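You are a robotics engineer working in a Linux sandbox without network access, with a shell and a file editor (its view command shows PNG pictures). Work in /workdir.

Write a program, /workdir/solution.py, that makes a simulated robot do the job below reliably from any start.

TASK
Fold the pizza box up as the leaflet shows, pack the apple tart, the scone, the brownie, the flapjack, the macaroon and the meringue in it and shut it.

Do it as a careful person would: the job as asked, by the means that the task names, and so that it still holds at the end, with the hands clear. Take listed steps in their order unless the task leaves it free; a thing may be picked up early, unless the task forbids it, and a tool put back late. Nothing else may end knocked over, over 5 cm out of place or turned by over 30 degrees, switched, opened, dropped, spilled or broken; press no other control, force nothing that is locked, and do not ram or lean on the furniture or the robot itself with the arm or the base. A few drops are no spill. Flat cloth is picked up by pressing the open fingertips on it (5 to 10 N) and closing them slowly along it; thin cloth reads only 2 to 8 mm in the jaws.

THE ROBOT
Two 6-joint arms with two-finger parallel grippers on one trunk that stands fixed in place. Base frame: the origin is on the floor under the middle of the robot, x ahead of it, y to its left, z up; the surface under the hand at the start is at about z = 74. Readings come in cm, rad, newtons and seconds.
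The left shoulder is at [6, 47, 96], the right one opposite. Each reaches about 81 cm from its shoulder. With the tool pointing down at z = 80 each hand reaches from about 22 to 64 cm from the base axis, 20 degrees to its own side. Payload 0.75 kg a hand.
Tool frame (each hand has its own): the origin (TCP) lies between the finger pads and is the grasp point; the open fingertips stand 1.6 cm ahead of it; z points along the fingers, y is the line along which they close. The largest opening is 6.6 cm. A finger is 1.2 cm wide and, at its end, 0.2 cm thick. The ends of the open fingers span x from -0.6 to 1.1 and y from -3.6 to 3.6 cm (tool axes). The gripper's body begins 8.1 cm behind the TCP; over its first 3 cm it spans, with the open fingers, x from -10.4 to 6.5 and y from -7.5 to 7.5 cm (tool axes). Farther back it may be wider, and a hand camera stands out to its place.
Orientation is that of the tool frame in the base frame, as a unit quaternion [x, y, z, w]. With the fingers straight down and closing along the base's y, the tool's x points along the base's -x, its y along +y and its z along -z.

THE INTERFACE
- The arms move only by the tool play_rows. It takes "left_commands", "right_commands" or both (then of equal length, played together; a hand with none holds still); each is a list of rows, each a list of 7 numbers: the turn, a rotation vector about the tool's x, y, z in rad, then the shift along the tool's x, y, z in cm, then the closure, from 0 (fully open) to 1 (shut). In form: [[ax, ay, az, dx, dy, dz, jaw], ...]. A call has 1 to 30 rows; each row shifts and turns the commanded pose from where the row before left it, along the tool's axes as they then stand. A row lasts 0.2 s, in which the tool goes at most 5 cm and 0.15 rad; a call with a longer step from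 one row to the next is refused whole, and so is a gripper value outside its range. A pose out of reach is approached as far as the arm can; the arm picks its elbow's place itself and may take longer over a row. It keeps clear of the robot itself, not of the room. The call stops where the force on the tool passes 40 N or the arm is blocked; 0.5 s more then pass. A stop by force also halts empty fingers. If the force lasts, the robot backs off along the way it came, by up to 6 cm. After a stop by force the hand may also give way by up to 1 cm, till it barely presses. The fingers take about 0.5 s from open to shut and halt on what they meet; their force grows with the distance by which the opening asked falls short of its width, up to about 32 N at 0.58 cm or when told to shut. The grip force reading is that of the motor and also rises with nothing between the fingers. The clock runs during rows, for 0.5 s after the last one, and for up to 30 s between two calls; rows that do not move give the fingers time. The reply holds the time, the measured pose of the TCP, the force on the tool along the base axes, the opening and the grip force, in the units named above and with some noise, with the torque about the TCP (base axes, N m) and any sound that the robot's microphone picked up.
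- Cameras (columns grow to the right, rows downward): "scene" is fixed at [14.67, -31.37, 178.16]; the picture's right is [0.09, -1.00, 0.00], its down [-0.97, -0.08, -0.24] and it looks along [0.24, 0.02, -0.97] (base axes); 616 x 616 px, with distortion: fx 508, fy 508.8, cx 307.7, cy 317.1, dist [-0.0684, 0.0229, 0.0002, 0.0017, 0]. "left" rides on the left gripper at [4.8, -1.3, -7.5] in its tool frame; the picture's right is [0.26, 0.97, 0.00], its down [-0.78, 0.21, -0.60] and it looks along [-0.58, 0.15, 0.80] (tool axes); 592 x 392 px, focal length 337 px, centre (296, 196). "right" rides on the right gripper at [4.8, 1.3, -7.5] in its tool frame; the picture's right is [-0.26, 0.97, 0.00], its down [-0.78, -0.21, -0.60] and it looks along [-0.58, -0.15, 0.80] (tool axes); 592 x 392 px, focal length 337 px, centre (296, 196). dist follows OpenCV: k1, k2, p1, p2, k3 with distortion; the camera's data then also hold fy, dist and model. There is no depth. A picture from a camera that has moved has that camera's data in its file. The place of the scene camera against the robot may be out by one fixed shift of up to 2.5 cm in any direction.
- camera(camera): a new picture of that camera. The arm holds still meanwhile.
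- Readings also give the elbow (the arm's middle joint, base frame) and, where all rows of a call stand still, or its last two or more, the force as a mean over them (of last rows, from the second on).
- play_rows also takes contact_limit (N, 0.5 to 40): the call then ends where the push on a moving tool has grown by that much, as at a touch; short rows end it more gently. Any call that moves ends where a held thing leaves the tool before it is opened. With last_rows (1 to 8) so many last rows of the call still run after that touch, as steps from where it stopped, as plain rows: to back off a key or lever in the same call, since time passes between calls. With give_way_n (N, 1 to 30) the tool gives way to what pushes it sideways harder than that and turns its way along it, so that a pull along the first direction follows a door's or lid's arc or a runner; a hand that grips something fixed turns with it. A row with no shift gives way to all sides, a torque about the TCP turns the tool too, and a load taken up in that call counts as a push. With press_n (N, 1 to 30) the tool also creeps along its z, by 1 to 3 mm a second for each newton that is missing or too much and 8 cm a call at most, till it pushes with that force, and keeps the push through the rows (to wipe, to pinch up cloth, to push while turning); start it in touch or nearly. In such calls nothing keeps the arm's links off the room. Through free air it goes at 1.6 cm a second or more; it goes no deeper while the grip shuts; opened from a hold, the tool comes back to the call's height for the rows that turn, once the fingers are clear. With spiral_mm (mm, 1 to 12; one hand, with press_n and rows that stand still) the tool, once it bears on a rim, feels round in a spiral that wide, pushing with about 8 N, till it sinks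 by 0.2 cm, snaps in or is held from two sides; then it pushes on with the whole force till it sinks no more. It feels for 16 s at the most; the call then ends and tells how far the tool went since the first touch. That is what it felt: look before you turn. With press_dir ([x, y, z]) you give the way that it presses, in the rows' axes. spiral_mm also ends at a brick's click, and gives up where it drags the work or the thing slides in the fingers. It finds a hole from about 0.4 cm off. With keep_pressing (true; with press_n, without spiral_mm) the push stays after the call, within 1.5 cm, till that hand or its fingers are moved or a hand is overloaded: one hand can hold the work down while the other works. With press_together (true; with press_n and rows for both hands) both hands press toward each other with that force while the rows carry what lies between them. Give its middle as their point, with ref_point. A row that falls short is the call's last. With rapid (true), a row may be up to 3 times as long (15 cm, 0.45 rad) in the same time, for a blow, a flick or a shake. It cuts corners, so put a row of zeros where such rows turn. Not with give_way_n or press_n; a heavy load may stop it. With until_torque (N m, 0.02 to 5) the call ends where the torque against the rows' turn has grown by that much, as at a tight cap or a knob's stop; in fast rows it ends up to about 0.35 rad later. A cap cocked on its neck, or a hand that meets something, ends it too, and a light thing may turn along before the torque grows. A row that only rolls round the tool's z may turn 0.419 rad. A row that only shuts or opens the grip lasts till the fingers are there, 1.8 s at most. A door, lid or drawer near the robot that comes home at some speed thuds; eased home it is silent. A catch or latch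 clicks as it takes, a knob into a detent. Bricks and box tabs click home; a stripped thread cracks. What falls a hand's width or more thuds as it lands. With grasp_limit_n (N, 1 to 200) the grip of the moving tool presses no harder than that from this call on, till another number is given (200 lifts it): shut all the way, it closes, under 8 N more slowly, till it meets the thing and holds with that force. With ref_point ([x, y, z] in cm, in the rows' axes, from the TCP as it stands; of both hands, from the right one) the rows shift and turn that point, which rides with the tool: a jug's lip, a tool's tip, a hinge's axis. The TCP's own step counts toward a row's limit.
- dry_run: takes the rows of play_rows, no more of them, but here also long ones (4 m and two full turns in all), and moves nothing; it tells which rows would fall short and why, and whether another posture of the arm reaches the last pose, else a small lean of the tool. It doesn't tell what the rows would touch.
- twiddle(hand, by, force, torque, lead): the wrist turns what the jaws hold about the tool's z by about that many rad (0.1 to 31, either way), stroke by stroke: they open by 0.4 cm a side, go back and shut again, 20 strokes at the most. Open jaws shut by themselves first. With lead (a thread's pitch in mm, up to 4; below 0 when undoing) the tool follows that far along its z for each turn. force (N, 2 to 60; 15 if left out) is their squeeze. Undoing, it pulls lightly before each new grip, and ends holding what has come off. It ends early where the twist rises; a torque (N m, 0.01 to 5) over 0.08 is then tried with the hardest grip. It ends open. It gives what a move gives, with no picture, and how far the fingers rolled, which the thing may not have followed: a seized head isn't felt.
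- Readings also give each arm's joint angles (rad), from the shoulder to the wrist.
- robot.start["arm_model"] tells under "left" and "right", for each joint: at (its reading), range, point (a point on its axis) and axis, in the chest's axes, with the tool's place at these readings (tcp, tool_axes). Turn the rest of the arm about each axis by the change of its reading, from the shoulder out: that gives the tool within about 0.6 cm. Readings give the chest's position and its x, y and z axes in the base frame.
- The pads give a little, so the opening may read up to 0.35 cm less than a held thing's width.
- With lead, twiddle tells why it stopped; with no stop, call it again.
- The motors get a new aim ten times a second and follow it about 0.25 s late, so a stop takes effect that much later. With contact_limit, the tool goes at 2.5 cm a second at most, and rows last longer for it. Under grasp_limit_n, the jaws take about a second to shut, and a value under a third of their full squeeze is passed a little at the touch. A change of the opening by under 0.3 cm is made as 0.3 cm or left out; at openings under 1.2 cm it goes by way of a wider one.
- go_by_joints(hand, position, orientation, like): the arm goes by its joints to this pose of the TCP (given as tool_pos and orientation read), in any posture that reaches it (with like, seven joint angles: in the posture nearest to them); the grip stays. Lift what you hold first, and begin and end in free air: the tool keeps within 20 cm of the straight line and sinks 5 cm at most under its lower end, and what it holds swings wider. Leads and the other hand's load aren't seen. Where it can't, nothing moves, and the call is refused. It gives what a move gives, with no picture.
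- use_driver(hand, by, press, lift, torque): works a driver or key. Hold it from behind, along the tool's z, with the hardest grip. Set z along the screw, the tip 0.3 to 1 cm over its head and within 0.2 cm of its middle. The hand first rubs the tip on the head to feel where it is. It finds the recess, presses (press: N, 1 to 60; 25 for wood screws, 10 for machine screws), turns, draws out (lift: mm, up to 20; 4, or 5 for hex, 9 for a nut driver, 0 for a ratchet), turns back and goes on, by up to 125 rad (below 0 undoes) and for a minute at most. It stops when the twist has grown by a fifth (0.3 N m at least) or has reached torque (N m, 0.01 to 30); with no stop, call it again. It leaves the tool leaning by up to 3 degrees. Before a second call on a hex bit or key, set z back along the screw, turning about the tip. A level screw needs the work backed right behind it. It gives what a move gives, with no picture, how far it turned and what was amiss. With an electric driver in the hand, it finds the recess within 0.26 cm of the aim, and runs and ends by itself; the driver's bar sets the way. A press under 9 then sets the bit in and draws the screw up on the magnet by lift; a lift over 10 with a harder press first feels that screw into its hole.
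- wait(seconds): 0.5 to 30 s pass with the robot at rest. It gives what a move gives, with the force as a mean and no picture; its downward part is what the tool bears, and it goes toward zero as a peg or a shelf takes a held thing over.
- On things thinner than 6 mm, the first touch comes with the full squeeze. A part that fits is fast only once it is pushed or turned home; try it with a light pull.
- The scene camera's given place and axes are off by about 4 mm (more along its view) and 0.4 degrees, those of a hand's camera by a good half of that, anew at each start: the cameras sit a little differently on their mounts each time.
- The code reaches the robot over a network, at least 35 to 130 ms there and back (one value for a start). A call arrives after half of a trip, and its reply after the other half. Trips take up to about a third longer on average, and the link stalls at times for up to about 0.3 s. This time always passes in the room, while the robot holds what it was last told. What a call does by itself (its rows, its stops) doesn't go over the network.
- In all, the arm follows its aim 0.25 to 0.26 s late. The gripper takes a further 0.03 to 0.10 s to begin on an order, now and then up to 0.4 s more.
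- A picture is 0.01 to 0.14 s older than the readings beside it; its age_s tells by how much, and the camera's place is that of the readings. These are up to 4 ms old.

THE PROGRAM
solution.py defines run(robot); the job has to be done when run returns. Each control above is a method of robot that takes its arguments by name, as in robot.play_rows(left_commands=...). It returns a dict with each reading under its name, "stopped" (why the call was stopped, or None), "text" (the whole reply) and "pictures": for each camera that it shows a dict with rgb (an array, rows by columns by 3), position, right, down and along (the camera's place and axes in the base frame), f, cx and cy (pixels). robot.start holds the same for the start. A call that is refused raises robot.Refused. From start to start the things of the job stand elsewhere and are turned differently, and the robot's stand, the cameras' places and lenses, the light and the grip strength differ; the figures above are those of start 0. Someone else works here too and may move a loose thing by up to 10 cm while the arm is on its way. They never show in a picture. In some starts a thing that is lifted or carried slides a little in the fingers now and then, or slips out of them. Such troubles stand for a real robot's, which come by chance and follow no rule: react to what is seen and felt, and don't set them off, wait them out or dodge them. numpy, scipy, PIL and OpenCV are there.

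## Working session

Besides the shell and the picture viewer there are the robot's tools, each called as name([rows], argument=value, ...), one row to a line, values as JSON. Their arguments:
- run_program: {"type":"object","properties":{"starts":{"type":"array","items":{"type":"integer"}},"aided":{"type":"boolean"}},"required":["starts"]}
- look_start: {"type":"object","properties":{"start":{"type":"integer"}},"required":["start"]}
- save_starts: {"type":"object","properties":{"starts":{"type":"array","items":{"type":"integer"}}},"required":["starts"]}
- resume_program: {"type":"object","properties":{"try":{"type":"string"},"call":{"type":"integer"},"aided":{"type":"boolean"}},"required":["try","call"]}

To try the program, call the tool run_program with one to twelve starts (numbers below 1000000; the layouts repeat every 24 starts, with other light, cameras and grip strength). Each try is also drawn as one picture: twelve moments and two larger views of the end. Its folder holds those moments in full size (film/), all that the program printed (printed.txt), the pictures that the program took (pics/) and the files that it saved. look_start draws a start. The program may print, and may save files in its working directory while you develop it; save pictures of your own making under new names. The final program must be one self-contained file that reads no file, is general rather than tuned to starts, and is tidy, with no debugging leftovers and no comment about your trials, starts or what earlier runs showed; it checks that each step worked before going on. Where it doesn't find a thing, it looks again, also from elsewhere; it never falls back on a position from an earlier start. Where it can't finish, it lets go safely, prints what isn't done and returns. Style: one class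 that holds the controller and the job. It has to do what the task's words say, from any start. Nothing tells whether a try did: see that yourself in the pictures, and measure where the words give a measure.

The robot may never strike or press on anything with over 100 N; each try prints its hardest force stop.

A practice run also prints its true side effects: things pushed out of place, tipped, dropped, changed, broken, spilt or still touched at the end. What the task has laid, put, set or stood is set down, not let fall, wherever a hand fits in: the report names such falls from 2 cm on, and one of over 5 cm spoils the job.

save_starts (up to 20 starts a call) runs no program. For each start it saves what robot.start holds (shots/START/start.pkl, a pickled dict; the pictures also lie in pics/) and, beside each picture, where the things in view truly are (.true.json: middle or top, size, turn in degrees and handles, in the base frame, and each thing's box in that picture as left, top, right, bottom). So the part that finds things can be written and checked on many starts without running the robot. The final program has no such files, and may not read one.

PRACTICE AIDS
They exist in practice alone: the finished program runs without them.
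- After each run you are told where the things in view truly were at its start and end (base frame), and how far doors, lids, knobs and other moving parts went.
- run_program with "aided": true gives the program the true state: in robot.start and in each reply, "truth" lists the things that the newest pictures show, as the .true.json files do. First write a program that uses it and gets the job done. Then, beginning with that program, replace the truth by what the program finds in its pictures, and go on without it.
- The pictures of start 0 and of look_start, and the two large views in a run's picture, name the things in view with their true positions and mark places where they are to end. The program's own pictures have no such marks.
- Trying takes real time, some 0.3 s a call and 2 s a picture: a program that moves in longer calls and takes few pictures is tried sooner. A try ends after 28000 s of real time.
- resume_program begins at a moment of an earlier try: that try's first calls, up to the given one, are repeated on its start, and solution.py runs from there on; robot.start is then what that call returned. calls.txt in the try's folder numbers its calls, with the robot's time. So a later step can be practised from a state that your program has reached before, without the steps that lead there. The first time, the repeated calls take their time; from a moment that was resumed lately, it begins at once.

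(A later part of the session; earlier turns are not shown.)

```bash
cd /workdir; cat src/f_lid.py src/run.py src/dev.py; cat dev/lg.sh; cat tmp/e.py
```

```text
    # ---------------------------------------------------------------- shutting the box

    def on_lid(self, wall, slope, along, inward=0.0, x=0.0):
        """The point that far along the lid and inward from it, with the back wall and the lid at these angles to the table."""
        return self.at(*(vec(x, 10.16, CARD / 2) + turn(X, wall) @ Y * 5.07 + turn(X, slope) @ vec(0, along, inward)))

    def lid_axes(self, roll):
        """A hand's axes across the lid's creases, with its wrist leaning toward the box's front by roll."""
        return turn(UP, self.yaw) @ turn(X, 180 + roll)

    def hold_box(self):
        """The left hand takes the near side and presses it down."""
        place, axes, *_ = self.finger_aim(self.at(9.65, -4.3, 3.2), self.grasp_axes(self.yaw + 180, 45), 0, 2.3)
        self.travel(place + 4 * UP, axes, "left", opening=2.3, floor=11)
        self.settle(place + 3 * UP, axes, "left")
        self.move(aim(place, axes), hand="left", step=1.0)
        self.tell('astride', 'left')
        self.grip(0, "left", grasp_limit_n=200)
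        self.move(aim(*self.goal["left"][:2], 0, 5), hand="left", loaded=True)
        self.tell('held', 'left')

    def let_box_go(self):
        self.move(aim(*self.goal["left"][:2]), hand="left", loaded=True)
        self.grip(2.2, "left")
        self.shift(UP - 9 * self.pose("left")[1][:, 2], "left", step=1.5)

    def lift_lid(self):
        """Creases the back wall by lifting the lid by its flap, and leaves it half raised."""
        def holding(slope, lag=0.0, opening=0.0, radius=1.8, pull=0.0):
            axes = self.lid_axes(slope + self.angles["flap"] - 90 - lag)
            return self.finger_aim(self.on_lid(0.9 * slope, slope, 19.37, x=-2) - radius * axes[:, 2], axes @ turn(Y, -24), 0, opening,
                                   turn(UP, self.yaw) @ turn(X, slope) @ Y * pull)

        start = self.angles["back wall"] + self.angles["lid"]
        self.travel(*holding(start, 0, 4, 5)[:2], opening=4, floor=self.headroom())
        self.move(holding(start, 0, 4), step=1.5)
        self.tell('astride')
        self.grip(0, grasp_limit_n=200)
        self.tell('gripped')
        for chunk in np.array_split(np.linspace(start, 100, 31)[1:], 3):
            self.persist(*(holding(slope, np.interp(slope, (0, 20, 70, 100), (0, 8, 12, 24)), pull=np.interp(slope, (10, 30), (0, 1.5)))
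                           for slope in chunk))
            self.tell(f'lift {chunk[-1]:.0f}')
        self.pause(2)
        self.persist(*(holding(slope, np.interp(slope, (55, 96), (-15, 20))) for slope in range(96, 44, -3)))
        self.tell('back')
        self.move(*[holding(45, 0, 3)] * 2, holding(45, 0, 3, 7), loaded=True, step=1.5)
        self.tell('off')
        self.angles["back wall"] = max(start, 30.0)

    def lower_lid(self):
        """Pushes the lid over from behind, and keeps it down with its flap just over the front wall."""
        def behind(slope, along=16.5, clear=0.0):
            return self.finger_aim(self.on_lid(min(np.interp(slope, (30, 110), (30, 90)), slope), slope, along, -0.35 - clear),
                                   self.lid_axes(-np.interp(slope, (30, 60, 110, 165), (50, 42, 30, 0))), 0, 0)

        start = min(self.angles["back wall"] + self.angles["lid"] - 6, 140)
        place, axes, *_ = behind(start, 24, 2.5)
        self.travel(place + 8 * UP, axes, opening=0, floor=self.headroom() + 4)
        self.move(behind(start, 24, 2.5), behind(start, clear=2.5), step=1.5, grasp_limit_n=200)
        self.tell('behind')
        if self.closure["left"] == 1:
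            self.move(*map(behind, np.linspace(start, 112, 22)), loaded=True)
            self.tell('push 112')
            self.let_box_go()
            start = 112
        self.move(*map(behind, np.linspace(start, 152, 9)), loaded=True, step=1.0)
        self.tell('push 152')
        self.move(self.finger_aim(self.on_lid(90, 153, 10, -0.3), self.lid_axes(-35), 0, 0), loaded=True, step=1.0)
        self.tell('slid')

    def tuck_flap(self):
        """The left hand's fingers bend the flap under the lid and bring both down, while the right hand backs the box."""
        def astride(slope, ahead, clear=0.0):
            axes = self.lid_axes(slope - 141)
            return self.finger_aim(self.on_lid(90, slope, 16.7 + ahead, 1.07) - clear * axes[:, 2], axes, 0, 3.9)

        def backing(behind, height):
            return self.finger_aim(self.at(0, 10.16 + behind, height), self.lid_axes(-35), 0, 0)

        self.travel(*astride(152, 4.6, 2.5)[:2], "left", opening=3.9, floor=14)
        self.move(astride(152, 2.6, 1), astride(158, 2.4), hand="left", step=1.0)
        self.tell('block', 'left')
        self.move(backing(3, 8.2), backing(1.5, 4), step=2)
        self.settle(*backing(0.3, 4)[:2])
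        self.tell('backstop')
        for slope, ahead in ((158, 1.2), (159, 0.5), (160, 0), (164, 0), (167, 0), (170, 0), (172.5, 0)):
            self.move(astride(slope, ahead), hand="left", loaded=True, step=0.6)
            self.tell(f'tuck {slope}', 'left')
        upper = self.fingertip(-1, "left")
        self.move(*(self.finger_aim(upper, self.lid_axes(roll), -1, opening) for roll, opening in ((24, 4.4), (18, 5.0))),
                  hand="left", loaded=True, step=0.6)
        self.tell('rolled', 'left')
        self.shift(self.lid_axes(18) @ vec(0, 0.8, -3.5), "left", step=0.6)
        self.tell('withdrawn', 'left')
        self.move(backing(2.5, 11), step=1.5)
        self.park("left")

    def press_lid(self):
        def pressing(height, push=0.0):
            return self.finger_aim(self.at(0, -7, height), self.lid_axes(-20), 0, 0, push)

        self.travel(*pressing(11)[:2], opening=0, floor=12)
        self.move(pressing(8), step=1.0)
        self.move(pressing(5.4), pressing(5.1, 5), loaded=True, step=0.5)
        self.tell('pressed')
        self.move(pressing(12), loaded=True, step=1.0)
        self.tell('off')

    def shut_box(self):
        """Folds the back wall up and the lid down, with the wings and the flap inside."""
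        self.look_along("right side", {})
        self.move_box("right side", *LID_PLACE, within=1.5)
        self.look(0, 8, 180)
        self.park("right")
        self.calibrate("left", 5, ((0, 0), (8, -6), (0, -8), (8, 6), (-6, -6)), self.sight_box)
        self.park("left")
        for _ in range(7):
            slope = self.angles["back wall"] + self.angles["lid"]
            if slope > 174:
                return
            if slope < 100 and self.closure["left"] < 1:
                self.hold_box()
            if slope < 20:
                self.lift_lid()
                self.look(0, 22, 180, {"back wall": (3, 54), "flap": (45, 96)}, height=24)
                continue
            if slope < 165:
                self.lower_lid()
                self.tuck_flap()
            self.press_lid()
            self.angles.update({"back wall": 89.0, "lid": 91.0, "flap": 88.0})
            self.look(0, -3, 180, {"lid": (30, 96)}, height=26)
        raise Unfinished("the lid does not stay shut")

    # ---------------------------------------------------------------- the job

    def run(self):
        steps = {"finding the blank": self.take_bearings, "folding the box": self.fold_box,
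                 "packing the pastries": self.pack, "shutting the box": self.shut_box}
        for number, step in enumerate(steps.values()):
            try:
                step()
            except (Unfinished, self.robot.Refused) as trouble:
                print(f"Not done: {', '.join([*steps][number:])}: {trouble}.")
                break
        else:
            print("The box is folded, packed and shut.")
        for hand in HANDS:
            try:
                self.put_down(hand)
                self.park(hand)
            except (Unfinished, self.robot.Refused) as trouble:
                print(f"The {hand} hand is not clear of the work: {trouble}.")


def run(robot):
    PizzaBoxJob(robot).run()


# ======================================================= development harness
import pickle, base64, time, re
np.set_printoptions(precision=2, suppress=True, linewidth=220)
LOG=open('log.txt','w')
def log(*a):
    print(*a,file=LOG); LOG.flush()
class Spy:
    def __init__(s, robot, n):
        s.r=robot; s.start=robot.start; s.Refused=robot.Refused; s.n=n; s.truth={}; s.fresh=[]; s.note(robot.start)
    def note(s, r):
        if r.get('truth'):
            s.fresh=[t['name'] for t in r['truth']]
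            for t in r['truth']: s.truth[t['name']]=t
        return r
    def __getattr__(s, k):
        def f(**kw):
            r=getattr(s.r,k)(**kw); s.n+=1
            if r.get('stopped'): log(f'  [{s.n}] STOP', r['stopped'].replace('stopped in ','').replace(' (right hand)','')[:70])
            for l in r['text'].split('\n'):
                if 'out of reach' in l or 'sound' in l or 'hear' in l or 'click' in l or 'thud' in l: log(f'  [{s.n}] !!', l[:200])
            return s.note(r)
        return f
SHORT={'right side':'Rs','left side':'Ls','front wall':'Fw','wall top':'Wt','inner wall':'Iw','right front ear':'Rfe','left front ear':'Lfe','right back ear':'Rbe','left back ear':'Lbe','back wall':'Bw','lid':'Lid','right wing':'Rw','left wing':'Lw','flap':'Fl'}
def own(k): return k[10:].replace('lid ','')
class Dev(PizzaBoxJob):
    gauge=None; cheat=True; nlook=0; origin=np.zeros(3)
    def raw_box(s):
        T=s.robot.truth; b=T['pizza box']; c=vec(*b['centre'][:2],TABLE); yaw=b['yaw']
        P={'right side':(9.65,0),'left side':(-9.65,0),'front wall':(0,-10.17),'back wall':(0,10.16)}
        pr=[(vec(*P[k],0),vec(*T['pizza box '+k]['pivot'][:2],TABLE)) for k in P if 'pizza box '+k in s.robot.fresh]+[(vec(0,0,0),c)]
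        if len(pr)>2:
            a=np.array([p[0] for p in pr]); w=np.array([p[1] for p in pr]); a0,w0=a.mean(0),w.mean(0); a=a-a0; w=w-w0
            yaw=math.degrees(math.atan2((a[:,0]*w[:,1]-a[:,1]*w[:,0]).sum(),(a[:,:2]*w[:,:2]).sum())); c=w0-turn(UP,yaw)@a0
        return c,yaw
    def to_mine(s,p):
        if s.gauge is None: return p
        return s.gauge[0]+turn(UP,s.gauge[2])@(p-s.gauge[1])
    def true_box(s):
        c,yaw=s.raw_box(); return s.to_mine(c),yaw+(s.gauge[2] if s.gauge else 0)
    def set_gauge(s):
        if s.robot.truth:
            c,yaw=s.raw_box(); s.gauge=(s.centre.copy(),c,wrap(s.yaw-yaw)); log('gauge',s.centre-c,round(s.gauge[2],2))
    def true_angles(s):
        T=s.robot.truth; a={own(k):t['now'] for k,t in T.items() if 'now' in t and own(k) in SHORT}
        if 'pizza box lid' in s.robot.fresh and 'pizza box back wall' not in s.robot.fresh:
            c,yaw=s.raw_box(); p=turn(UP,-yaw)@(vec(*T['pizza box lid']['pivot'])-c); a['back wall']=math.degrees(math.atan2(p[2]-0.15,p[1]-10.16))
        return a
    def fresh(s): return {own(k) for k in s.robot.fresh}|({'back wall'} if 'pizza box lid' in s.robot.fresh else set())
    def keep(s,view,**kw):
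        s.nlook+=1
        img=cv2.imencode('.jpg',np.clip(np.exp(view.colours)-6+.5,0,255).astype(np.uint8),[cv2.IMWRITE_JPEG_QUALITY,97,cv2.IMWRITE_JPEG_SAMPLING_FACTOR,cv2.IMWRITE_JPEG_SAMPLING_FACTOR_444])[1]
        rec=dict(img=img,cam=tuple(view[1:]),before=(s.centre.copy(),s.yaw,dict(s.angles)),n=s.robot.n,**kw)
        if s.robot.truth: rec.update(box=s.true_box(),angles=s.true_angles(),fresh=s.fresh(),things={k:{**t,'centre':s.to_mine(vec(*t['centre']))} for k,t in s.robot.truth.items() if not k.startswith('pizza') and 'centre' in t})
        with open('looks.pkl','ab') as f: pickle.dump(rec,f)
    def accept(s,view,fit,focus,free):
        s.keep(view,focus=focus,free=dict(free),fit=(fit.pose,fit.angles,fit.quality))
        ok=super().accept(view,fit,focus,free); txt=''
        if s.robot.truth:
            c,yaw=s.true_box(); A=s.true_angles(); loc=turn(UP,-s.yaw)@(focus-s.centre); err=(fit.pose[1]+fit.pose[0]@loc-c-turn(UP,yaw)@loc)[:2]; dy=wrap(heading(fit.pose[0][:,0])-yaw)
            txt=f"err {err} {dy:.1f} "+' '.join(f"{SHORT[k]}={fit.angles[k]:.0f}/{A.get(k,0):.0f}{'' if k in s.fresh() else '?'}" for k in free)
            s._bad=np.linalg.norm(err)>0.5 or abs(dy)>1.5 or not ok
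        else: txt=f"box {fit.pose[1][0]:.1f},{fit.pose[1][1]:.1f},{heading(fit.pose[0][:,0])%360:.1f} "+' '.join(f"{SHORT[k]}={fit.angles[k]:.0f}" for k in free)
        log(f"{s.robot.n} LOOK{s.nlook} q {fit.quality:.2f} {txt}")
        s._looked=True; s._free=list(free)
        return ok or (s.cheat and bool(s.robot.truth))
    def adopt(s,fit):
        super().adopt(fit)
        if s.cheat and s.robot.truth and getattr(s,'_looked',False):
            A=s.true_angles()
            for k in s._free:
                if k not in s.fresh(): continue
                v=A[k]+(A['wall top']-s.angles['wall top'] if k=='inner wall' else 0)
                if abs(s.angles[k]-v)>7: log('   CHEAT',k,round(s.angles[k]),'->',round(v)); s.angles[k]=v
            if s._bad: log('   CHEAT pose'); s.centre,s.yaw=s.true_box()
        s._looked=False
    def tell(s,tag='',hand='right'):
        p,R=s.pose(hand); o=s.opening(hand); txt=''
        c,yaw=s.true_box() if s.robot.truth else (s.centre,s.yaw); B=turn(UP,yaw)
        tips=[B.T@(p+R@vec(0,k*o/2,TIP)-c)-s.origin for k in (-1,1)]
        txt=f"{np.round(tips[0],1)}{np.round(tips[1],1)}"
        if s.robot.truth:
            b=s.robot.truth['pizza box']
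            txt+=f" box {c[0]:.1f},{c[1]:.1f},{yaw%360:.1f}"+(f" z{b['centre'][2]} t{b['tilt']}" if b['tilt'] or b['centre'][2]>74.2 else '')+' '+' '.join(f"{SHORT[k]}={v:.0f}" for k,v in s.true_angles().items() if abs(v)>1.5 and k in s.fresh())
        r=s.reading
        log(re.sub(' +',' ',f"{s.robot.n} {tag}: op {o:.2f}/{r[hand+'_gripper_force']:.0f} F{np.round(s.force(hand)).astype(int)} M{np.round(r[hand+'_moment'],1)} {txt}").replace('[ ','['))
    def true_spot(s,n): return s.to_mine(vec(*s.robot.truth[n]['centre'][:2],TABLE))
    def view(s,camera):
        v=super().view(camera); s._cam=camera; return v
    def spot_pastry(s,view,name,near,radius):
        p=super().spot_pastry(view,name,near,radius)
        if getattr(s,'_kept',None) is not view: s._kept=view; s.keep(view,kind='pastry',camera=s._cam,name=name,near=near,radius=radius)
        if radius==2.4 and s.robot.truth: log(f'   close {name} {s._cam} score {p.score:.2f} err {(p.spot-s.true_spot(name))[:2]} yaw {wrap(p.yaw-s.robot.truth[name]["yaw"],90):.0f}')
        return p
    def survey(s):
        super().survey(); T=s.robot.truth
        log(s.robot.n,'survey',' '.join(f"{n[:4]} {p.score:.2f}"+(f" {np.linalg.norm(p.spot-s.true_spot(n)):.1f}" if T else f"{p.spot[:2]}") for n,p in s.loose.items()),'| packed',' '.join(f"{n[:4]}{np.round(p[:2],1)}" for n,p in s.packed.items()))
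    def carry(s,grasp,spot,jaw):
        r=super().carry(grasp,spot,jaw); n=s._name
        if s.robot.truth: t=s.robot.truth[n]; log(f"   carried {r} off {(s.true_spot(n)-spot)[:2]} z {t['foot_top_z'][0]} tilt {t['tilt']}")
        return r
    def pick(s,name,grasp):
        s._name=name; log('-- pick',name,s.loose[name].spot[:2],grasp.hand,f'cost {grasp.cost:.0f} jaw {grasp.jaw:.0f} tilt {grasp.tilt} t={s.reading["time"]:.0f}'); return super().pick(name,grasp)
    def calibrate(s,hand,*a):
        super().calibrate(hand,*a); log('errors',hand,np.round(s.errors[hand]/ARM_DOUBT,1))
    def take_bearings(s):
        super().take_bearings(); s.set_gauge()
    def mark(s,name):
        s.pause(0.5)
        st={k:v for k,v in s.__dict__.items() if k not in ('robot','reading') and not k.startswith('_')}
        st['mount']={h:tuple(m[1:]) for h,m in s.mount.items()}; st['loose']={n:tuple(p[1:]) for n,p in s.loose.items()}
        pickle.dump((s.robot.n,st,s.robot.truth),open(f'mark_{name}.pkl','wb')); log(f'== mark {name} at call {s.robot.n}, t={s.reading["time"]}')
def traced(name):
    f=getattr(PizzaBoxJob,name)
    def g(s,*a,**k):
        log('--',name,*[round(x,1) if isinstance(x,float) else x for x in a if not isinstance(x,np.ndarray)],f"t={s.reading['time']:.0f}"); return f(s,*a,**k)
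    setattr(Dev,name,g)
for _n in ('prise','fold_over','slide_box','swing_ear','crease_wall_top','roll_in','seat_front','find_box','hold_box','lift_lid','lower_lid','tuck_flap','press_lid'): traced(_n)
def make(robot):
    if not STATE: return Dev(Spy(robot,0))
    n,st,truth=pickle.loads(base64.b64decode(STATE)); spy=Spy(robot,n); spy.truth={**truth,**spy.truth}
    d=Dev.__new__(Dev); d.robot=spy; d.reading=robot.start; d.__dict__.update(st); d.mount={h:View(None,*m) for h,m in st['mount'].items()}; d.loose={n:Pastry(KINDS[n],*p) for n,p in st.get('loose',{}).items()}; d.packed=st.get('packed',{}); d.scene_pose=st.get('scene_pose',{}); return d
def steps(d,*names):
    import traceback
    try:
        for n in names: getattr(d,n)(); d.mark(n)
        log('ALL DONE')
    except Unfinished as e: log('UNFINISHED',e); print(e)
    except Exception: log('CRASH',traceback.format_exc()); print(traceback.format_exc()[-600:])
    for h in HANDS: d.put_down(h); d.park(h)
    d.keep(d.view('scene'),kind='scene'); log('time',d.reading['time'])
#!/bin/bash
# lg.sh run [exclude-regex] [drop-fields-regex]
f=$(ls -d /workdir/runs/$1*/log.txt|head -1)
grep -v -E "${2:-zzzz}" $f | sed -E "s/ (${3:-zzz})=-?[0-9]+//g; s/ M\[[^]]*\]/${M:+&}/"
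def run(robot):
    steps(make(robot),'take_bearings','pack')
```

```bash
cd /workdir; ls runs | tail -14; grep -v -E "calibrate" runs/090_start45/log.txt | cut -c1-170 | sed -n 1,90p
```

```text
088_start2
089_start2
090_start25
090_start26
090_start31
090_start33
090_start34
090_start37
090_start38
090_start40
090_start43
090_start45
090_start46
090_start47
-- find_box t=0
errors right [-0.   0.2 -0.7  1.2 -0.8  0.6 -0.   0.  -1.6  0.6 -0.2 -0.2  0.  -0.4  1.8 -1.   0. ]
-- find_box t=45
gauge [1.11 1.4  0.  ] 1.25
== mark take_bearings at call 30, t=50.6
-- find_box t=51
31 survey maca 0.81 0.0 scon 0.79 0.4 brow 0.76 0.2 appl 0.76 0.1 meri 0.72 0.0 flap 0.68 0.1 | packed 
errors left [-1.6 -0.   0.1  1.   0.2  0.7 -0.1  1.   0.1  0.3 -0.5 -0.8  0.3  0.6  0.4  0.3 -0.1]
-- pick scone [38.2  -3.93] right cost 0 jaw 150 tilt 0 t=82
   close scone right score 0.77 err [-0.04  0.08] yaw -32
54 close look scone 0.77 [-0.26 -0.21 0. ]: op 6.61/0 F[-3 -3 1] M[-0.1 -0. -0. ] [10.2 -26.8 8.3][15.6 -30.6 8.4] box 52.7,-32.8,185.1 
57 astride: op 6.61/0 F[-2 -3 0] M[-0.1 0. 0. ] [9.3 -28.1 0.1][14.7 -31.9 0.1] box 52.7,-32.8,185.1 
58 gripped: op 3.64/9 F[-1 -2 1] M[-0. 0.1 -0. ] [10.6 -29. -0.1][13.6 -31.1 -0.1] box 52.7,-32.8,185.1 
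60 over: op 3.53/4 F[4 1 -1] M[-0.1 0.1 0. ] [5.2 6.2 6.3][5.2 2.7 6.3] box 52.7,-32.8,185.2 
62 down: op 3.55/4 F[-4 -1 4] M[-0.1 0.1 0. ] [5.4 6.3 0.3][5.4 2.7 0.3] box 52.7,-32.8,185.2 
   carried True off [-0.11 -0.13] z 74.3 tilt 0
-- pick flapjack [49.94 -4.66] right cost 12 jaw 96 tilt 9 t=113
   close flapjack right score 0.64 err [-0.29  0.27] yaw -1
67 close look flapjack 0.64 [-0.34 0.27 0. ]: op 6.61/0 F[-1 0 1] M[-0.1 0.1 -0. ] [2.9 -25.2 7.4][3. -31.8 7.4] box 52.7,-32.8,185.1 
70 astride: op 5.09/0 F[1 0 2] M[-0. 0.1 -0. ] [0.4 -26.1 0.8][0.3 -31.2 0.8] box 52.7,-32.8,185.1 
71 gripped: op 2.86/5 F[-1 -1 1] M[0.1 -0. 0. ] [0.6 -27.1 0.3][0.5 -30. 0.3] box 52.7,-32.8,185.1 
73 over: op 2.86/4 F[5 1 -2] M[0. 0. -0.] [-0.3 5.7 7. ][-0.3 2.8 7. ] box 52.7,-32.8,185.2 
75 down: op 2.86/5 F[-3 -1 4] M[-0.1 0.1 -0. ] [-0.4 5.9 0.6][-0.4 3. 0.6] box 52.7,-32.8,185.2 
   carried True off [ 0.4 -0. ] z 74.3 tilt 0
-- pick meringue [56.73 -5.66] right cost 21 jaw 135 tilt 21 t=133
   close meringue right score 0.67 err [-0.25  0.11] yaw 0
80 close look meringue 0.67 [-0.27 0.06 0. ]: op 6.55/0 F[-1 -1 1] M[-0. 0.1 -0. ] [-5.3 -21.3 6.8][-1.1 -26.4 6.8] box 52.7,-32.8,185.1 
84 astride: op 6.26/0 F[-3 -2 0] M[-0.1 0. 0. ] [-8.5 -24.6 1.4][-4.5 -29.4 1.4] box 52.7,-32.8,185.1 
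85 gripped: op 3.60/4 F[-3 -2 2] M[0.1 -0. -0. ] [-7.7 -25.7 1.3][-5.4 -28.5 1.3] box 52.7,-32.8,185.1 
  [86] STOP row 3: the held thing left the tool; the commanded pose is now the mea
86 over: op 1.91/0 F[-3 -3 -1] M[0. -0. 0.] [-3.6 -28.5 3.5][-2.3 -29.9 3.5] box 52.7,-32.8,185.1 
   carried False off [20.71 -3.61] z 74.0 tilt 0
-- find_box t=149
93 survey maca 0.81 0.0 brow 0.76 0.1 appl 0.76 0.1 meri 0.74 0.1 | packed flap[0.  4.4] scon[5.4 4.6]
-- pick meringue [56.8  -5.53] right cost 21 jaw 135 tilt 21 t=158
   close meringue right score 0.67 err [-0.11  0.15] yaw 0
97 close look meringue 0.67 [-0.2 0.07 0. ]: op 6.61/0 F[0 0 1] M[-0.1 0.1 0. ] [-5.4 -21.7 6.9][-1.1 -26.7 6.9] box 52.7,-32.8,185.1 
101 astride: op 6.30/0 F[-4 -2 1] M[-0. -0.1 0. ] [-8.8 -25. 1.1][-4.7 -29.7 1.1] box 52.7,-32.8,185.1 
102 gripped: op 4.07/5 F[-3 -2 1] M[0.1 -0. 0. ] [-8. -25.7 0.8][-5.4 -28.8 0.8] box 52.7,-32.8,185.1 
103 over: op 4.07/5 F[3 5 -2] M[-0.1 0. -0.1] [12.4 -31. 3.7][15.5 -33.6 3.7] box 52.7,-32.8,185.1 
105 down: op 4.07/4 F[-2 -3 2] M[-0.1 -0. 0. ] [11.9 -31.3 0.9][15.1 -33.8 0.9] box 52.7,-32.8,185.1 
   carried True off [ 0.24 -0.35] z 74.0 tilt 0
-- pick meringue [36. -2.] right cost 0 jaw 150 tilt 0 t=183
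   close meringue right score 0.68 err [-0.18  0.02] yaw -11
110 close look meringue 0.68 [0.06 -0.33 0. ]: op 6.57/0 F[-3 -4 1] M[0. -0.1 0. ] [12. -28.6 7.8][17.4 -32.4 7.8] box 52.7,-32.8,185.1 
114 astride: op 6.26/0 F[0 0 1] M[-0. 0. -0.] [11. -30.1 0.6][16.2 -33.7 0.6] box 52.7,-32.8,185.1 
115 gripped: op 4.12/2 F[-1 -1 1] M[0. -0.1 0. ] [11.9 -30.6 0.3][15.3 -33. 0.3] box 52.7,-32.8,185.1 
117 over: op 4.12/2 F[-6 -1 0] M[-0. -0.1 0. ] [-6.1 6.8 7. ][-6.1 2.7 7. ] box 52.7,-32.8,185.2 
119 down: op 4.14/2 F[-3 -1 2] M[0. 0.1 -0. ] [-5.8 6.3 0.7][-5.8 2.2 0.7] box 52.7,-32.8,185.2 
   carried True off [0.5  0.12] z 74.3 tilt 0
-- pick apple tart [39.73  9.93] left cost 19 jaw 45 tilt 15 t=205
   close apple tart left score 0.72 err [0.27 0.07] yaw 14
125 close look apple tart 0.72 [0.21 0.06 0. ]: op 6.61/0 F[-1 1 1] M[0.1 0. -0. ] [13.8 -44.6 6.7][8.7 -48.8 6.7] box 52.7,-32.8,185.3 
129 astride: op 6.61/0 F[0 -1 2] M[0. 0.1 -0. ] [11.2 -41.4 0.7][6.2 -45.7 0.7] box 52.7,-32.8,185.1 
130 gripped: op 3.80/1 F[1 -1 2] M[0. -0. -0.] [10. -42.4 0.6][7.1 -44.8 0.6] box 52.7,-32.8,185.1 
131 over: op 3.83/4 F[-4 5 0] M[-0.1 -0. 0. ] [15.7 -31.2 3.5][12.3 -32.9 3.5] box 52.7,-32.8,185.1 
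133 down: op 3.83/4 F[-1 0 1] M[-0. -0. 0.] [15.4 -30.8 0.7][12. -32.5 0.7] box 52.7,-32.8,185.1 
   carried True off [-0.17 -0.26] z 74.0 tilt 0
-- pick apple tart [36. -2.] right cost 0 jaw 150 tilt 0 t=228
   close apple tart right score 0.69 err [-0.03 -0.3 ] yaw 27
140 close look apple tart 0.69 [-0.2 -0.56 0. ]: op 6.61/0 F[-3 -3 0] M[0. 0. -0.] [11.5 -28.4 7.9][16.9 -32.2 7.9] box 52.7,-32.8,185.1 
143 astride: op 6.30/0 F[1 0 1] M[-0.1 0. 0. ] [11.4 -30.1 0.5][16.6 -33.7 0.5] box 52.7,-32.8,185.1 
144 gripped: op 4.16/3 F[1 1 2] M[-0. 0. -0.] [12.3 -30.6 0.4][15.7 -33. 0.4] box 52.7,-32.8,185.1 
146 over: op 3.74/5 F[4 1 -1] M[-0.1 0.1 0. ] [5.2 -1.4 6.9][5.2 -5.2 6.9] box 52.7,-32.8,185.2 
148 down: op 3.74/6 F[-4 -2 4] M[-0.1 0.1 0. ] [5.3 -1.5 0.8][5.3 -5.2 0.8] box 52.7,-32.8,185.2 
   carried True off [ 0.33 -0.1 ] z 74.3 tilt 0
-- pick brownie [48.8   7.13] left cost 21 jaw 24 tilt 15 t=259
   close brownie left score 0.78 err [0.07 0.08] yaw 1
154 close look brownie 0.78 [0. 0.07 0. ]: op 6.61/0 F[-3 3 1] M[0.1 0. -0. ] [4.7 -42.7 7.1][-1.6 -44.8 7. ] box 52.7,-32.8,185.3 
158 astride: op 5.99/0 F[-1 1 2] M[0.1 0. -0. ] [3.1 -38.5 0.6][-2.5 -40.6 0.6] box 52.7,-32.8,185.1 
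159 gripped: op 3.56/4 F[0 0 1] M[-0.1 -0.1 0. ] [1.8 -39. 0.4][-1.5 -40.2 0.4] box 52.7,-32.8,185.1 
160 over: op 3.58/1 F[3 -5 -2] M[0. 0.1 0. ] [15.7 -30.8 2.8][12.5 -32.4 2.8] box 52.7,-32.8,185.1 
162 down: op 3.58/2 F[0 1 3] M[0.1 0.1 0. ] [15.2 -31.2 0.3][12. -32.8 0.3] box 52.7,-32.8,185.1 
   carried True off [-0.07  0.14] z 74.0 tilt 0
-- pick brownie [36. -2.] right cost 2 jaw 121 tilt 0 t=281
   close brownie right score 0.75 err [-0.27  0.12] yaw 1
169 close look brownie 0.75 [-0.34 0.26 0. ]: op 6.61/0 F[-2 -3 1] M[-0.1 0.1 0. ] [13.7 -28.4 8.1][16.6 -34.3 8.1] box 52.7,-32.8,185.1 
173 astride: op 6.05/0 F[-2 -2 1] M[-0.1 0.1 0. ] [12.7 -29.9 0.2][15.4 -35.3 0.2] box 52.7,-32.8,185.1 
174 gripped: op 3.65/2 F[0 -1 1] M[-0.1 0.1 -0. ] [13.2 -31.1 0.2][14.9 -34.3 0.2] box 52.7,-32.8,185.1 
176 over: op 3.35/3 F[-5 -1 -1] M[0. -0.1 0. ] [-0.3 -1.8 6.7][-0.3 -5.1 6.7] box 52.7,-32.8,185.2 
178 down: op 3.37/3 F[1 0 2] M[0. 0.1 -0. ] [-0.2 -1.7 0.6][-0.2 -5.1 0.5] box 52.7,-32.8,185.2 
   carried True off [0.04 0.01] z 74.3 tilt 0
-- pick macaroon [59.6  3.6] left cost 40 jaw 45 tilt 36 t=311
   close macaroon left score 0.51 err [-0.07  0.1 ] yaw -2
184 close look macaroon 0.51 [-0.06 0.06 0. ]: op 6.59/0 F[-2 2 1] M[0.1 0. 0. ] [-3.7 -37.7 5.3][-8.8 -41.9 5.2] box 52.7,-32.8,185.2 
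188 astride: op 6.19/0 F[-6 5 2] M[0.1 0.1 0. ] [-7.9 -33.3 1.6][-12.7 -37.3 1.6] box 52.7,-32.8,185.2 
189 gripped: op 3.26/4 F[-4 3 2] M[-0. 0. 0.] [-9.3 -34.1 1.8][-11.8 -36.1 1.8] box 52.7,-32.8,185.2 
  [190] STOP row 3 (left hand): the held thing left the tool; the commanded pose is
190 over: op 0.16/0 F[0 0 0] M[0. -0. 0.] [-5.2 -33.1 4.5][-5.4 -33.2 4.5] box 52.7,-32.8,185.1 
   carried False off [23.61  5.56] z 74.0 tilt 0
```

```bash
cd /workdir; grep -h -E "close |-- pick" runs/090_*/log.txt | grep -v "close look" | cut -c1-120 | paste - - | awk '{print}' | cut -c1-190 | sort -k3,3 | head -130
```

```text
-- pick apple tart [25.46 -5.4 ] right cost 0 jaw 150 tilt 0 t=103	   close apple tart right score 0.68 err [-0.27 -0.34] yaw 4
-- pick apple tart [32.73  8.4 ] right cost 9 jaw 150 tilt 9 t=170	   close apple tart right score 0.67 err [ 0.07 -0.38] yaw -22
-- pick apple tart [33.67 -2.27] right cost 0 jaw 150 tilt 0 t=89	   close apple tart right score 0.69 err [-0.71 -0.42] yaw 4
-- pick apple tart [36. -2.] right cost 0 jaw 150 tilt 0 t=228	   close apple tart right score 0.69 err [-0.03 -0.3 ] yaw 27
-- pick apple tart [36. -2.] right cost 0 jaw 150 tilt 0 t=237	   close apple tart right score 0.74 err [-0.52 -0.06] yaw 21
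-- pick apple tart [36. -2.] right cost 0 jaw 150 tilt 0 t=248	   close apple tart right score 0.70 err [-0.54 -0.21] yaw -10
-- pick apple tart [36.2  -2.13] right cost 0 jaw 150 tilt 0 t=199	   close apple tart right score 0.70 err [-0.08  0.12] yaw -28
-- pick apple tart [37.87  5.99] right cost 12 jaw 150 tilt 12 t=137	   close apple tart right score 0.73 err [-0.13 -0.26] yaw 6
-- pick apple tart [39.73  9.93] left cost 19 jaw 45 tilt 15 t=205	   close apple tart left score 0.72 err [0.27 0.07] yaw 14
-- pick apple tart [40.46  6.39] right cost 15 jaw 150 tilt 15 t=162	   close apple tart right score 0.73 err [ 0.07 -0.24] yaw 38
-- pick apple tart [40.66  5.  ] right cost 12 jaw 150 tilt 12 t=175	   close apple tart right score 0.07 err [1.98 6.98] yaw -28
-- pick apple tart [40.67  5.94] right cost 15 jaw 150 tilt 15 t=134	   close apple tart right score 0.69 err [ 0.07 -0.2 ] yaw 14
-- pick apple tart [41.06  4.93] right cost 12 jaw 150 tilt 12 t=149	   close apple tart right score 0.69 err [-0.86 -0.48] yaw -30
-- pick apple tart [41.13  4.99] right cost 15 jaw 150 tilt 15 t=180	   close apple tart right score 0.69 err [0.17 0.28] yaw 15
-- pick apple tart [41.13 11.6 ] left cost 19 jaw 45 tilt 15 t=227	   close apple tart left score 0.67 err [ 0.38 -0.04] yaw -24
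-- pick apple tart [41.27  7.87] left cost 19 jaw 45 tilt 15 t=216	   close apple tart left score 0.70 err [ 0.07 -0.07] yaw 6
-- pick apple tart [42.53  5.2 ] right cost 15 jaw 150 tilt 15 t=129	   close apple tart right score 0.69 err [0.29 0.18] yaw 24
-- pick brownie [36. -2.] right cost 2 jaw -239 tilt 0 t=176	   close brownie right score 0.78 err [0.25 0.16] yaw 0
-- pick brownie [36. -2.] right cost 2 jaw -239 tilt 0 t=217	   close brownie right score 0.78 err [0.15 0.07] yaw -1
-- pick brownie [36. -2.] right cost 2 jaw 121 tilt 0 t=197	   close brownie right score 0.72 err [-0.25 -0.14] yaw 0
-- pick brownie [36. -2.] right cost 2 jaw 121 tilt 0 t=232	   close brownie right score 0.73 err [-0.03  0.04] yaw -1
-- pick brownie [36. -2.] right cost 2 jaw 121 tilt 0 t=241	   close brownie right score 0.73 err [-0.01  0.09] yaw 0
-- pick brownie [36. -2.] right cost 2 jaw 121 tilt 0 t=248	   close brownie right score 0.79 err [-0.22 -0.02] yaw -1
-- pick brownie [36. -2.] right cost 2 jaw 121 tilt 0 t=281	   close brownie right score 0.75 err [-0.27  0.12] yaw 1
-- pick brownie [36. -2.] right cost 2 jaw 121 tilt 0 t=291	   close brownie right score 0.73 err [0.07 0.22] yaw 0
-- pick brownie [36. -2.] right cost 2 jaw 121 tilt 0 t=305	   close brownie right score 0.80 err [0.03 0.12] yaw -1
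-- pick brownie [39.74  6.4 ] right cost 16 jaw 170 tilt 15 t=192	   close brownie right score 0.75 err [0.32 0.23] yaw -3
-- pick brownie [41.94  5.67] left cost 22 jaw 358 tilt 15 t=193	   close brownie left score 0.76 err [-0.09  0.28] yaw 0
-- pick brownie [42.26  2.87] right cost 14 jaw 112 tilt 12 t=206	   close brownie right score 0.68 err [ 0.19 -0.06] yaw -1
-- pick brownie [43.06 -0.6 ] right cost 9 jaw 182 tilt 6 t=197	   close brownie right score 0.78 err [-0.26  0.15] yaw -2
-- pick brownie [46.    2.53] right cost 20 jaw 170 tilt 18 t=160	   close brownie right score 0.78 err [0.27 0.21] yaw -1
-- pick brownie [48.07  4.07] left cost 21 jaw 18 tilt 15 t=281	   close brownie left score 0.76 err [-0.02  0.  ] yaw -1
-- pick brownie [48.47  8.07] left cost 22 jaw 86 tilt 15 t=226	   close brownie left score 0.73 err [-0.17  0.01] yaw 2
-- pick brownie [48.8   7.13] left cost 21 jaw 24 tilt 15 t=259	   close brownie left score 0.78 err [0.07 0.08] yaw 1
-- pick brownie [49.    6.33] left cost 21 jaw 16 tilt 15 t=178	   close brownie left score 0.70 err [-0.18 -0.08] yaw 2
-- pick brownie [49.27  2.87] left cost 21 jaw 20 tilt 15 t=219	   close brownie left score 0.66 err [-0.08 -0.07] yaw 0
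-- pick brownie [49.4  6.2] left cost 22 jaw 88 tilt 15 t=211	   close brownie left score 0.77 err [ 0.05 -0.06] yaw 0
-- pick brownie [50.4   2.53] left cost 22 jaw 444 tilt 15 t=152	   close brownie left score 0.69 err [-0.04  0.1 ] yaw -1
-- pick brownie [51.4   7.53] left cost 22 jaw 4 tilt 15 t=266	   close brownie left score 0.73 err [-0.02  0.07] yaw -3
-- pick flapjack [ 50.4 -13.6] right cost 3 jaw 88 tilt 0 t=177	   close flapjack right score 0.75 err [0.01 0.13] yaw 2
-- pick flapjack [ 56.07 -13.4 ] right cost 8 jaw 100 tilt 6 t=160	   close flapjack right score 0.65 err [0.06 0.07] yaw -4
-- pick flapjack [36. -2.] right cost 4 jaw -149 tilt 0 t=178	   close flapjack right score 0.73 err [0.17 0.07] yaw 0
-- pick flapjack [42.73 -4.8 ] right cost 4 jaw 436 tilt 0 t=148	   close flapjack right score 0.68 err [0.23 0.06] yaw -2
-- pick flapjack [43.07 -4.27] right cost 5 jaw 424 tilt 0 t=161	   close flapjack right score 0.68 err [-0.22  0.05] yaw -1
-- pick flapjack [45.47 -3.33] right cost 13 jaw 92 tilt 3 t=117	   close flapjack right score 0.68 err [0.21 0.14] yaw 1
-- pick flapjack [48.33 -1.4 ] right cost 30 jaw 178 tilt 15 t=140	   close flapjack right score 0.69 err [-0.18 -0.1 ] yaw 1
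-- pick flapjack [48.87 -3.13] right cost 27 jaw 174 tilt 12 t=140	   close flapjack right score 0.61 err [-0.01  0.01] yaw -1
-- pick flapjack [49.   -6.67] right cost 11 jaw 424 tilt 6 t=144	   close flapjack right score 0.71 err [ 0.04 -0.  ] yaw 1
-- pick flapjack [49.6   0.13] left cost 31 jaw 434 tilt 18 t=156	   close flapjack left score 0.59 err [-0.08 -0.05] yaw -1
-- pick flapjack [49.94 -4.66] right cost 12 jaw 96 tilt 9 t=113	   close flapjack right score 0.64 err [-0.29  0.27] yaw -1
-- pick flapjack [50.  -7.8] right cost 5 jaw 102 tilt 3 t=110	   close flapjack right score 0.69 err [0.03 0.13] yaw 0
-- pick flapjack [50.74 -3.93] right cost 26 jaw 164 tilt 12 t=127	   close flapjack right score 0.67 err [-0.1   0.22] yaw 2
-- pick macaroon [36. -2.] right cost 0 jaw 150 tilt 0 t=238	   close macaroon right score 0.75 err [-0.07  0.05] yaw 17
-- pick macaroon [36. -2.] right cost 0 jaw 150 tilt 0 t=270	   close macaroon right score 0.76 err [0.12 0.15] yaw 28
-- pick macaroon [36. -2.] right cost 0 jaw 150 tilt 0 t=279	   close macaroon right score 0.77 err [0.11 0.21] yaw -8
-- pick macaroon [36. -2.] right cost 0 jaw 150 tilt 0 t=290	   close macaroon right score 0.75 err [-0.28 -0.21] yaw -41
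-- pick macaroon [36. -2.] right cost 0 jaw 150 tilt 0 t=293	   close macaroon right score 0.76 err [-0.02  0.05] yaw 38
-- pick macaroon [36. -2.] right cost 0 jaw 150 tilt 0 t=302	   close macaroon right score 0.72 err [ 0.13 -0.04] yaw 10
-- pick macaroon [36. -2.] right cost 0 jaw 150 tilt 0 t=319	   close macaroon right score 0.74 err [ 0.06 -0.06] yaw -2
-- pick macaroon [36. -2.] right cost 0 jaw 150 tilt 0 t=345	   close macaroon right score 0.75 err [-0.04  0.22] yaw -2
-- pick macaroon [36. -2.] right cost 0 jaw 150 tilt 0 t=346	   close macaroon right score 0.77 err [0.3 0. ] yaw -12
-- pick macaroon [36. -2.] right cost 0 jaw 150 tilt 0 t=367	   close macaroon right score 0.77 err [-0.23  0.08] yaw 29
-- pick macaroon [44.13  6.47] left cost 19 jaw 45 tilt 15 t=217	   close macaroon left score 0.69 err [ 0.26 -0.35] yaw 3
-- pick macaroon [46.53 -3.47] right cost 3 jaw 135 tilt 3 t=139	   close macaroon right score 0.79 err [0.03 0.14] yaw 15
-- pick macaroon [53.33  1.4 ] left cost 25 jaw 45 tilt 21 t=258	   close macaroon left score 0.70 err [ 0.6 -0.1] yaw -22
-- pick macaroon [56.8  4.6] left cost 34 jaw 45 tilt 30 t=323	   close macaroon left score 0.57 err [ 0.16 -0.13] yaw -25
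-- pick macaroon [58.13  2.66] left cost 31 jaw 45 tilt 27 t=260	   close macaroon left score 0.62 err [ 0.27 -0.08] yaw -17
-- pick macaroon [58.27  2.87] left cost 31 jaw 45 tilt 27 t=294	   close macaroon left score 0.63 err [ 0.14 -0.06] yaw -17
-- pick macaroon [59.07  4.67] left cost 31 jaw 45 tilt 27 t=270	   close macaroon left score 0.63 err [ 0.31 -0.29] yaw 25
-- pick macaroon [59.13  8.47] left cost 28 jaw 60 tilt 24 t=266	   close macaroon left score 0.60 err [ 0.3  -0.18] yaw 21
-- pick macaroon [59.27  3.93] left cost 31 jaw 45 tilt 27 t=348	   close macaroon left score 0.63 err [ 0.18 -0.23] yaw 16
-- pick macaroon [59.6  3.6] left cost 40 jaw 45 tilt 36 t=311	   close macaroon left score 0.51 err [-0.07  0.1 ] yaw -2
-- pick macaroon [59.6  3.6] left cost 40 jaw 45 tilt 36 t=338	   close macaroon left score 0.50 err [-0.14  0.17] yaw -2
-- pick macaroon [60.13  3.07] left cost 43 jaw 45 tilt 39 t=360	   close macaroon left score 0.47 err [-0.18  0.06] yaw -3
-- pick macaroon [60.27  3.2 ] left cost 37 jaw 45 tilt 33 t=322	   close macaroon left score 0.51 err [ 0.16 -0.38] yaw 15
-- pick macaroon [60.4   2.67] left cost 46 jaw 45 tilt 42 t=382	   close macaroon left score 0.46 err [-0.88  0.68] yaw -6
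-- pick macaroon [60.93  2.  ] left cost 49 jaw 45 tilt 45 t=404	   close macaroon left score 0.47 err [-0.72  0.62] yaw -6
-- pick macaroon [61.13 -5.14] right cost 36 jaw 120 tilt 36 t=280	   close macaroon right score 0.49 err [1.25 0.4 ] yaw 34
-- pick macaroon [61.53  3.26] left cost 37 jaw 45 tilt 33 t=245	   close macaroon left score 0.56 err [ 0.97 -0.51] yaw 14
-- pick macaroon [62.2   3.87] left cost 43 jaw 45 tilt 39 t=322	   close macaroon left score 0.43 err [ 0.38 -0.2 ] yaw -15
-- pick meringue [ 39.33 -12.01] right cost 0 jaw 135 tilt 0 t=136	   close meringue right score 0.63 err [-0.35 -0.02] yaw -14
-- pick meringue [ 59.2 -12.4] right cost 15 jaw 120 tilt 15 t=190	   close meringue right score 0.63 err [0.11 0.28] yaw 11
-- pick meringue [ 59.47 -12.4 ] right cost 15 jaw 120 tilt 15 t=165	   close meringue right score 0.62 err [0.18 0.21] yaw 13
-- pick meringue [ 61.   -10.94] right cost 21 jaw 120 tilt 21 t=182	   close meringue right score 0.65 err [ 0.06 -0.06] yaw -18
-- pick meringue [36. -2.] right cost 0 jaw 150 tilt 0 t=183	   close meringue right score 0.68 err [-0.18  0.02] yaw -11
-- pick meringue [36. -2.] right cost 0 jaw 150 tilt 0 t=199	   close meringue right score 0.65 err [-0.18 -0.01] yaw -45
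-- pick meringue [36. -2.] right cost 0 jaw 150 tilt 0 t=224	   close meringue right score 0.64 err [-0.   -0.12] yaw 6
-- pick meringue [36. -2.] right cost 0 jaw 150 tilt 0 t=239	   close meringue right score 0.65 err [0.09 0.12] yaw -29
-- pick meringue [36. -2.] right cost 0 jaw 150 tilt 0 t=244	   close meringue right score 0.65 err [-0.35 -0.21] yaw 34
-- pick meringue [36. -2.] right cost 0 jaw 150 tilt 0 t=260	   close meringue right score 0.64 err [-0.07 -0.05] yaw -35
-- pick meringue [36. -2.] right cost 0 jaw 150 tilt 0 t=269	   close meringue right score 0.01 err [-10.88   5.19] yaw -13
-- pick meringue [36. -2.] right cost 0 jaw 150 tilt 0 t=299	   close meringue right score 0.39 err [0.18 0.41] yaw 0
-- pick meringue [45.2 -4.2] right cost 0 jaw 135 tilt 0 t=295	   close meringue right score 0.67 err [ 0.17 -0.3 ] yaw -13
-- pick meringue [49.  4.] left cost 19 jaw 45 tilt 15 t=247	   close meringue left score 0.68 err [0.06 0.41] yaw -14
-- pick meringue [52.13 -9.87] right cost 3 jaw 135 tilt 3 t=182	   close meringue right score 0.62 err [0.14 0.05] yaw 24
-- pick meringue [53.53 -9.13] right cost 9 jaw 135 tilt 9 t=113	   close meringue right score 0.62 err [ 0.03 -0.13] yaw 8
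-- pick meringue [55. -8.] right cost 12 jaw 135 tilt 12 t=163	   close meringue right score 0.16 err [-7.7  -2.61] yaw -30
-- pick meringue [56.2  -6.53] right cost 18 jaw 135 tilt 18 t=235	   close meringue right score 0.68 err [0.13 0.16] yaw -25
-- pick meringue [56.33 -6.6 ] right cost 18 jaw 135 tilt 18 t=205	   close meringue right score 0.68 err [0.23 0.19] yaw -25
-- pick meringue [56.4 -7.8] right cost 18 jaw 135 tilt 18 t=220	   close meringue right score 0.67 err [0.22 0.07] yaw -18
-- pick meringue [56.73 -5.66] right cost 21 jaw 135 tilt 21 t=133	   close meringue right score 0.67 err [-0.25  0.11] yaw 0
-- pick meringue [56.8  -5.53] right cost 21 jaw 135 tilt 21 t=158	   close meringue right score 0.67 err [-0.11  0.15] yaw 0
-- pick meringue [58.73 -3.73] right cost 30 jaw 135 tilt 30 t=204	   close meringue right score 0.63 err [0.5  0.27] yaw 18
-- pick meringue [61.6  -3.67] right cost 42 jaw 135 tilt 42 t=276	   close meringue right score 0.47 err [0.61 0.99] yaw 11
-- pick meringue [62.87 -7.47] right cost 36 jaw 120 tilt 36 t=226	   close meringue right score 0.53 err [-0.13 -0.02] yaw -30
-- pick scone [31.87 -8.4 ] right cost 0 jaw 150 tilt 0 t=130	   close scone right score 0.71 err [0.23 0.14] yaw 44
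-- pick scone [33.73 -2.2 ] right cost 0 jaw 150 tilt 0 t=155	   close scone right score 0.74 err [-0.11  0.07] yaw 19
-- pick scone [34.6  -5.27] right cost 0 jaw 150 tilt 0 t=120	   close scone right score 0.76 err [0.36 0.07] yaw -33
-- pick scone [36.2  -5.73] right cost 0 jaw 150 tilt 0 t=105	   close scone right score 0.80 err [0.13 0.16] yaw -15
-- pick scone [36.47 -5.6 ] right cost 0 jaw 150 tilt 0 t=109	   close scone right score 0.72 err [ 0.09 -0.02] yaw 38
-- pick scone [37.  -6.4] right cost 0 jaw 150 tilt 0 t=80	   close scone right score 0.76 err [0.22 0.17] yaw -14
-- pick scone [37.47 -3.73] right cost 0 jaw 150 tilt 0 t=87	   close scone right score 0.73 err [0.32 0.18] yaw -41
-- pick scone [38.2  -3.93] right cost 0 jaw 150 tilt 0 t=82	   close scone right score 0.77 err [-0.04  0.08] yaw -32
-- pick scone [38.27 -6.4 ] right cost 0 jaw 135 tilt 0 t=94	   close scone right score 0.76 err [-0.06  0.12] yaw 32
-- pick scone [38.73 -1.53] right cost 0 jaw 150 tilt 0 t=90	   close scone right score 0.77 err [0.13 0.09] yaw 29
-- pick scone [40.  -0.2] right cost 0 jaw 150 tilt 0 t=118	   close scone right score 0.74 err [-0.18 -0.17] yaw -4
-- pick scone [41.13 -1.74] right cost 0 jaw 135 tilt 0 t=111	   close scone right score 0.75 err [0.14 0.15] yaw -25
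```

```bash
cd /workdir; grep -n -E "!!|STOP|survey|False" runs/090_start{33,38,43,46}/log.txt | cut -c1-230; grep -A22 "meringue \[62.87" runs/090_start46/log.txt | cut -c1-200
```

```text
runs/090_start33/log.txt:15:36 survey maca 0.75 0.1 brow 0.74 0.1 appl 0.70 0.2 flap 0.69 0.1 meri 0.65 0.0 scon 0.65 0.4 | packed 
runs/090_start33/log.txt:20:  [49] !! left hand out of reach, approached as far as the arm can: row 3 (row 3: the arm would meet the other arm; short by 0.9 cm and 0.017 rad)
runs/090_start33/log.txt:86:175 survey maca 0.74 0.1 | packed brow[ 0.  -3.4] meri[0.  4.4] appl[-5.5  4.4] flap[ 5.5 -3.4] scon[5.5 4.4]
runs/090_start33/log.txt:104:210 survey  | packed brow[ 0.  -3.4] appl[-5.5  4.4] meri[0.  4.4] flap[ 5.5 -3.4] scon[5.5 4.4] maca[-5.5 -3.4]
runs/090_start38/log.txt:15:34 survey scon 0.83 0.1 maca 0.82 0.0 appl 0.79 0.2 brow 0.74 0.1 flap 0.73 0.1 meri 0.73 0.1 | packed 
runs/090_start38/log.txt:61:124 survey brow 0.75 0.1 meri 0.73 0.1 | packed maca[0.1 4.6] appl[ 5.6 -3.3] scon[5.4 4.6] flap[-5.2  4.7]
runs/090_start38/log.txt:95:186 survey  | packed meri[-0.7 -3.3] scon[5.4 4.6] flap[-5.2  4.6] maca[0.1 4.7] appl[ 5.6 -3.2] brow[-5.7 -3.3]
runs/090_start43/log.txt:15:32 survey maca 0.80 0.4 appl 0.74 0.4 scon 0.71 0.3 brow 0.71 0.4 meri 0.69 0.2 flap 0.66 0.3 | packed 
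runs/090_start43/log.txt:53:   carried False off [3.35 8.17] z 74.0 tilt 0
runs/090_start43/log.txt:55:109 survey maca 0.79 0.4 brow 0.70 0.5 meri 0.68 0.2 | packed scon[5.9 4.3] appl[-6.3  4.5] flap[-0.3  4.7]
runs/090_start43/log.txt:97:180 survey  | packed appl[-6.3  4.5] meri[ 0.1 -3.4] scon[5.9 4.3] maca[-6.  -3.5] flap[-0.3  4.7] brow[ 5.4 -3.5]
runs/090_start46/log.txt:15:32 survey scon 0.81 0.1 appl 0.78 0.5 maca 0.75 0.3 brow 0.73 0.3 flap 0.71 0.2 meri 0.64 0.4 | packed 
runs/090_start46/log.txt:44:  [89] STOP row 4: the held thing left the tool; the commanded pose is now the mea
runs/090_start46/log.txt:46:   carried False off [-6.44 42.84] z 74.0 tilt 0
runs/090_start46/log.txt:48:96 survey appl 0.77 0.4 maca 0.75 0.3 brow 0.73 0.3 meri 0.64 0.4 | packed flap[0.1 4.5] scon[5.5 4.4]
runs/090_start46/log.txt:53:107 survey appl 0.81 0.2 maca 0.75 0.3 brow 0.73 0.3 meri 0.64 0.4 | packed flap[0.1 4.5] scon[5.5 4.4]
runs/090_start46/log.txt:83:  [158] !! right hand out of reach, approached as far as the arm can: row 28 (row 28: joint 4 at its end (1 is at the shoulder); short by 0.3 cm and 0.017 rad)
runs/090_start46/log.txt:85:  [160] !! right hand out of reach, approached as far as the arm can: row 2 (row 2: joint 4 at its end (1 is at the shoulder); short by 0.8 cm and 0.017 rad)
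runs/090_start46/log.txt:86:  [161] !! right hand out of reach, approached as far as the arm can: row 4 (row 4: joint 4 at its end (1 is at the shoulder); short by 0.3 cm and 0.017 rad)
runs/090_start46/log.txt:88:  [163] !! right hand out of reach, approached as far as the arm can: row 4 (row 4: the arm can't take that pose from this posture; short by 0.8 cm and 0.035 rad)
runs/090_start46/log.txt:104:190 survey maca 0.79 0.3 | packed brow[ 5.4 -3.3] appl[-5.5  4.6] meri[ 0.4 -3.5] scon[5.5 4.3] flap[0.  4.5]
runs/090_start46/log.txt:122:224 survey  | packed brow[ 5.4 -3.3] meri[ 0.4 -3.5] scon[5.5 4.3] maca[-6.  -3.5] flap[0.  4.5] appl[-5.5  4.6]
```

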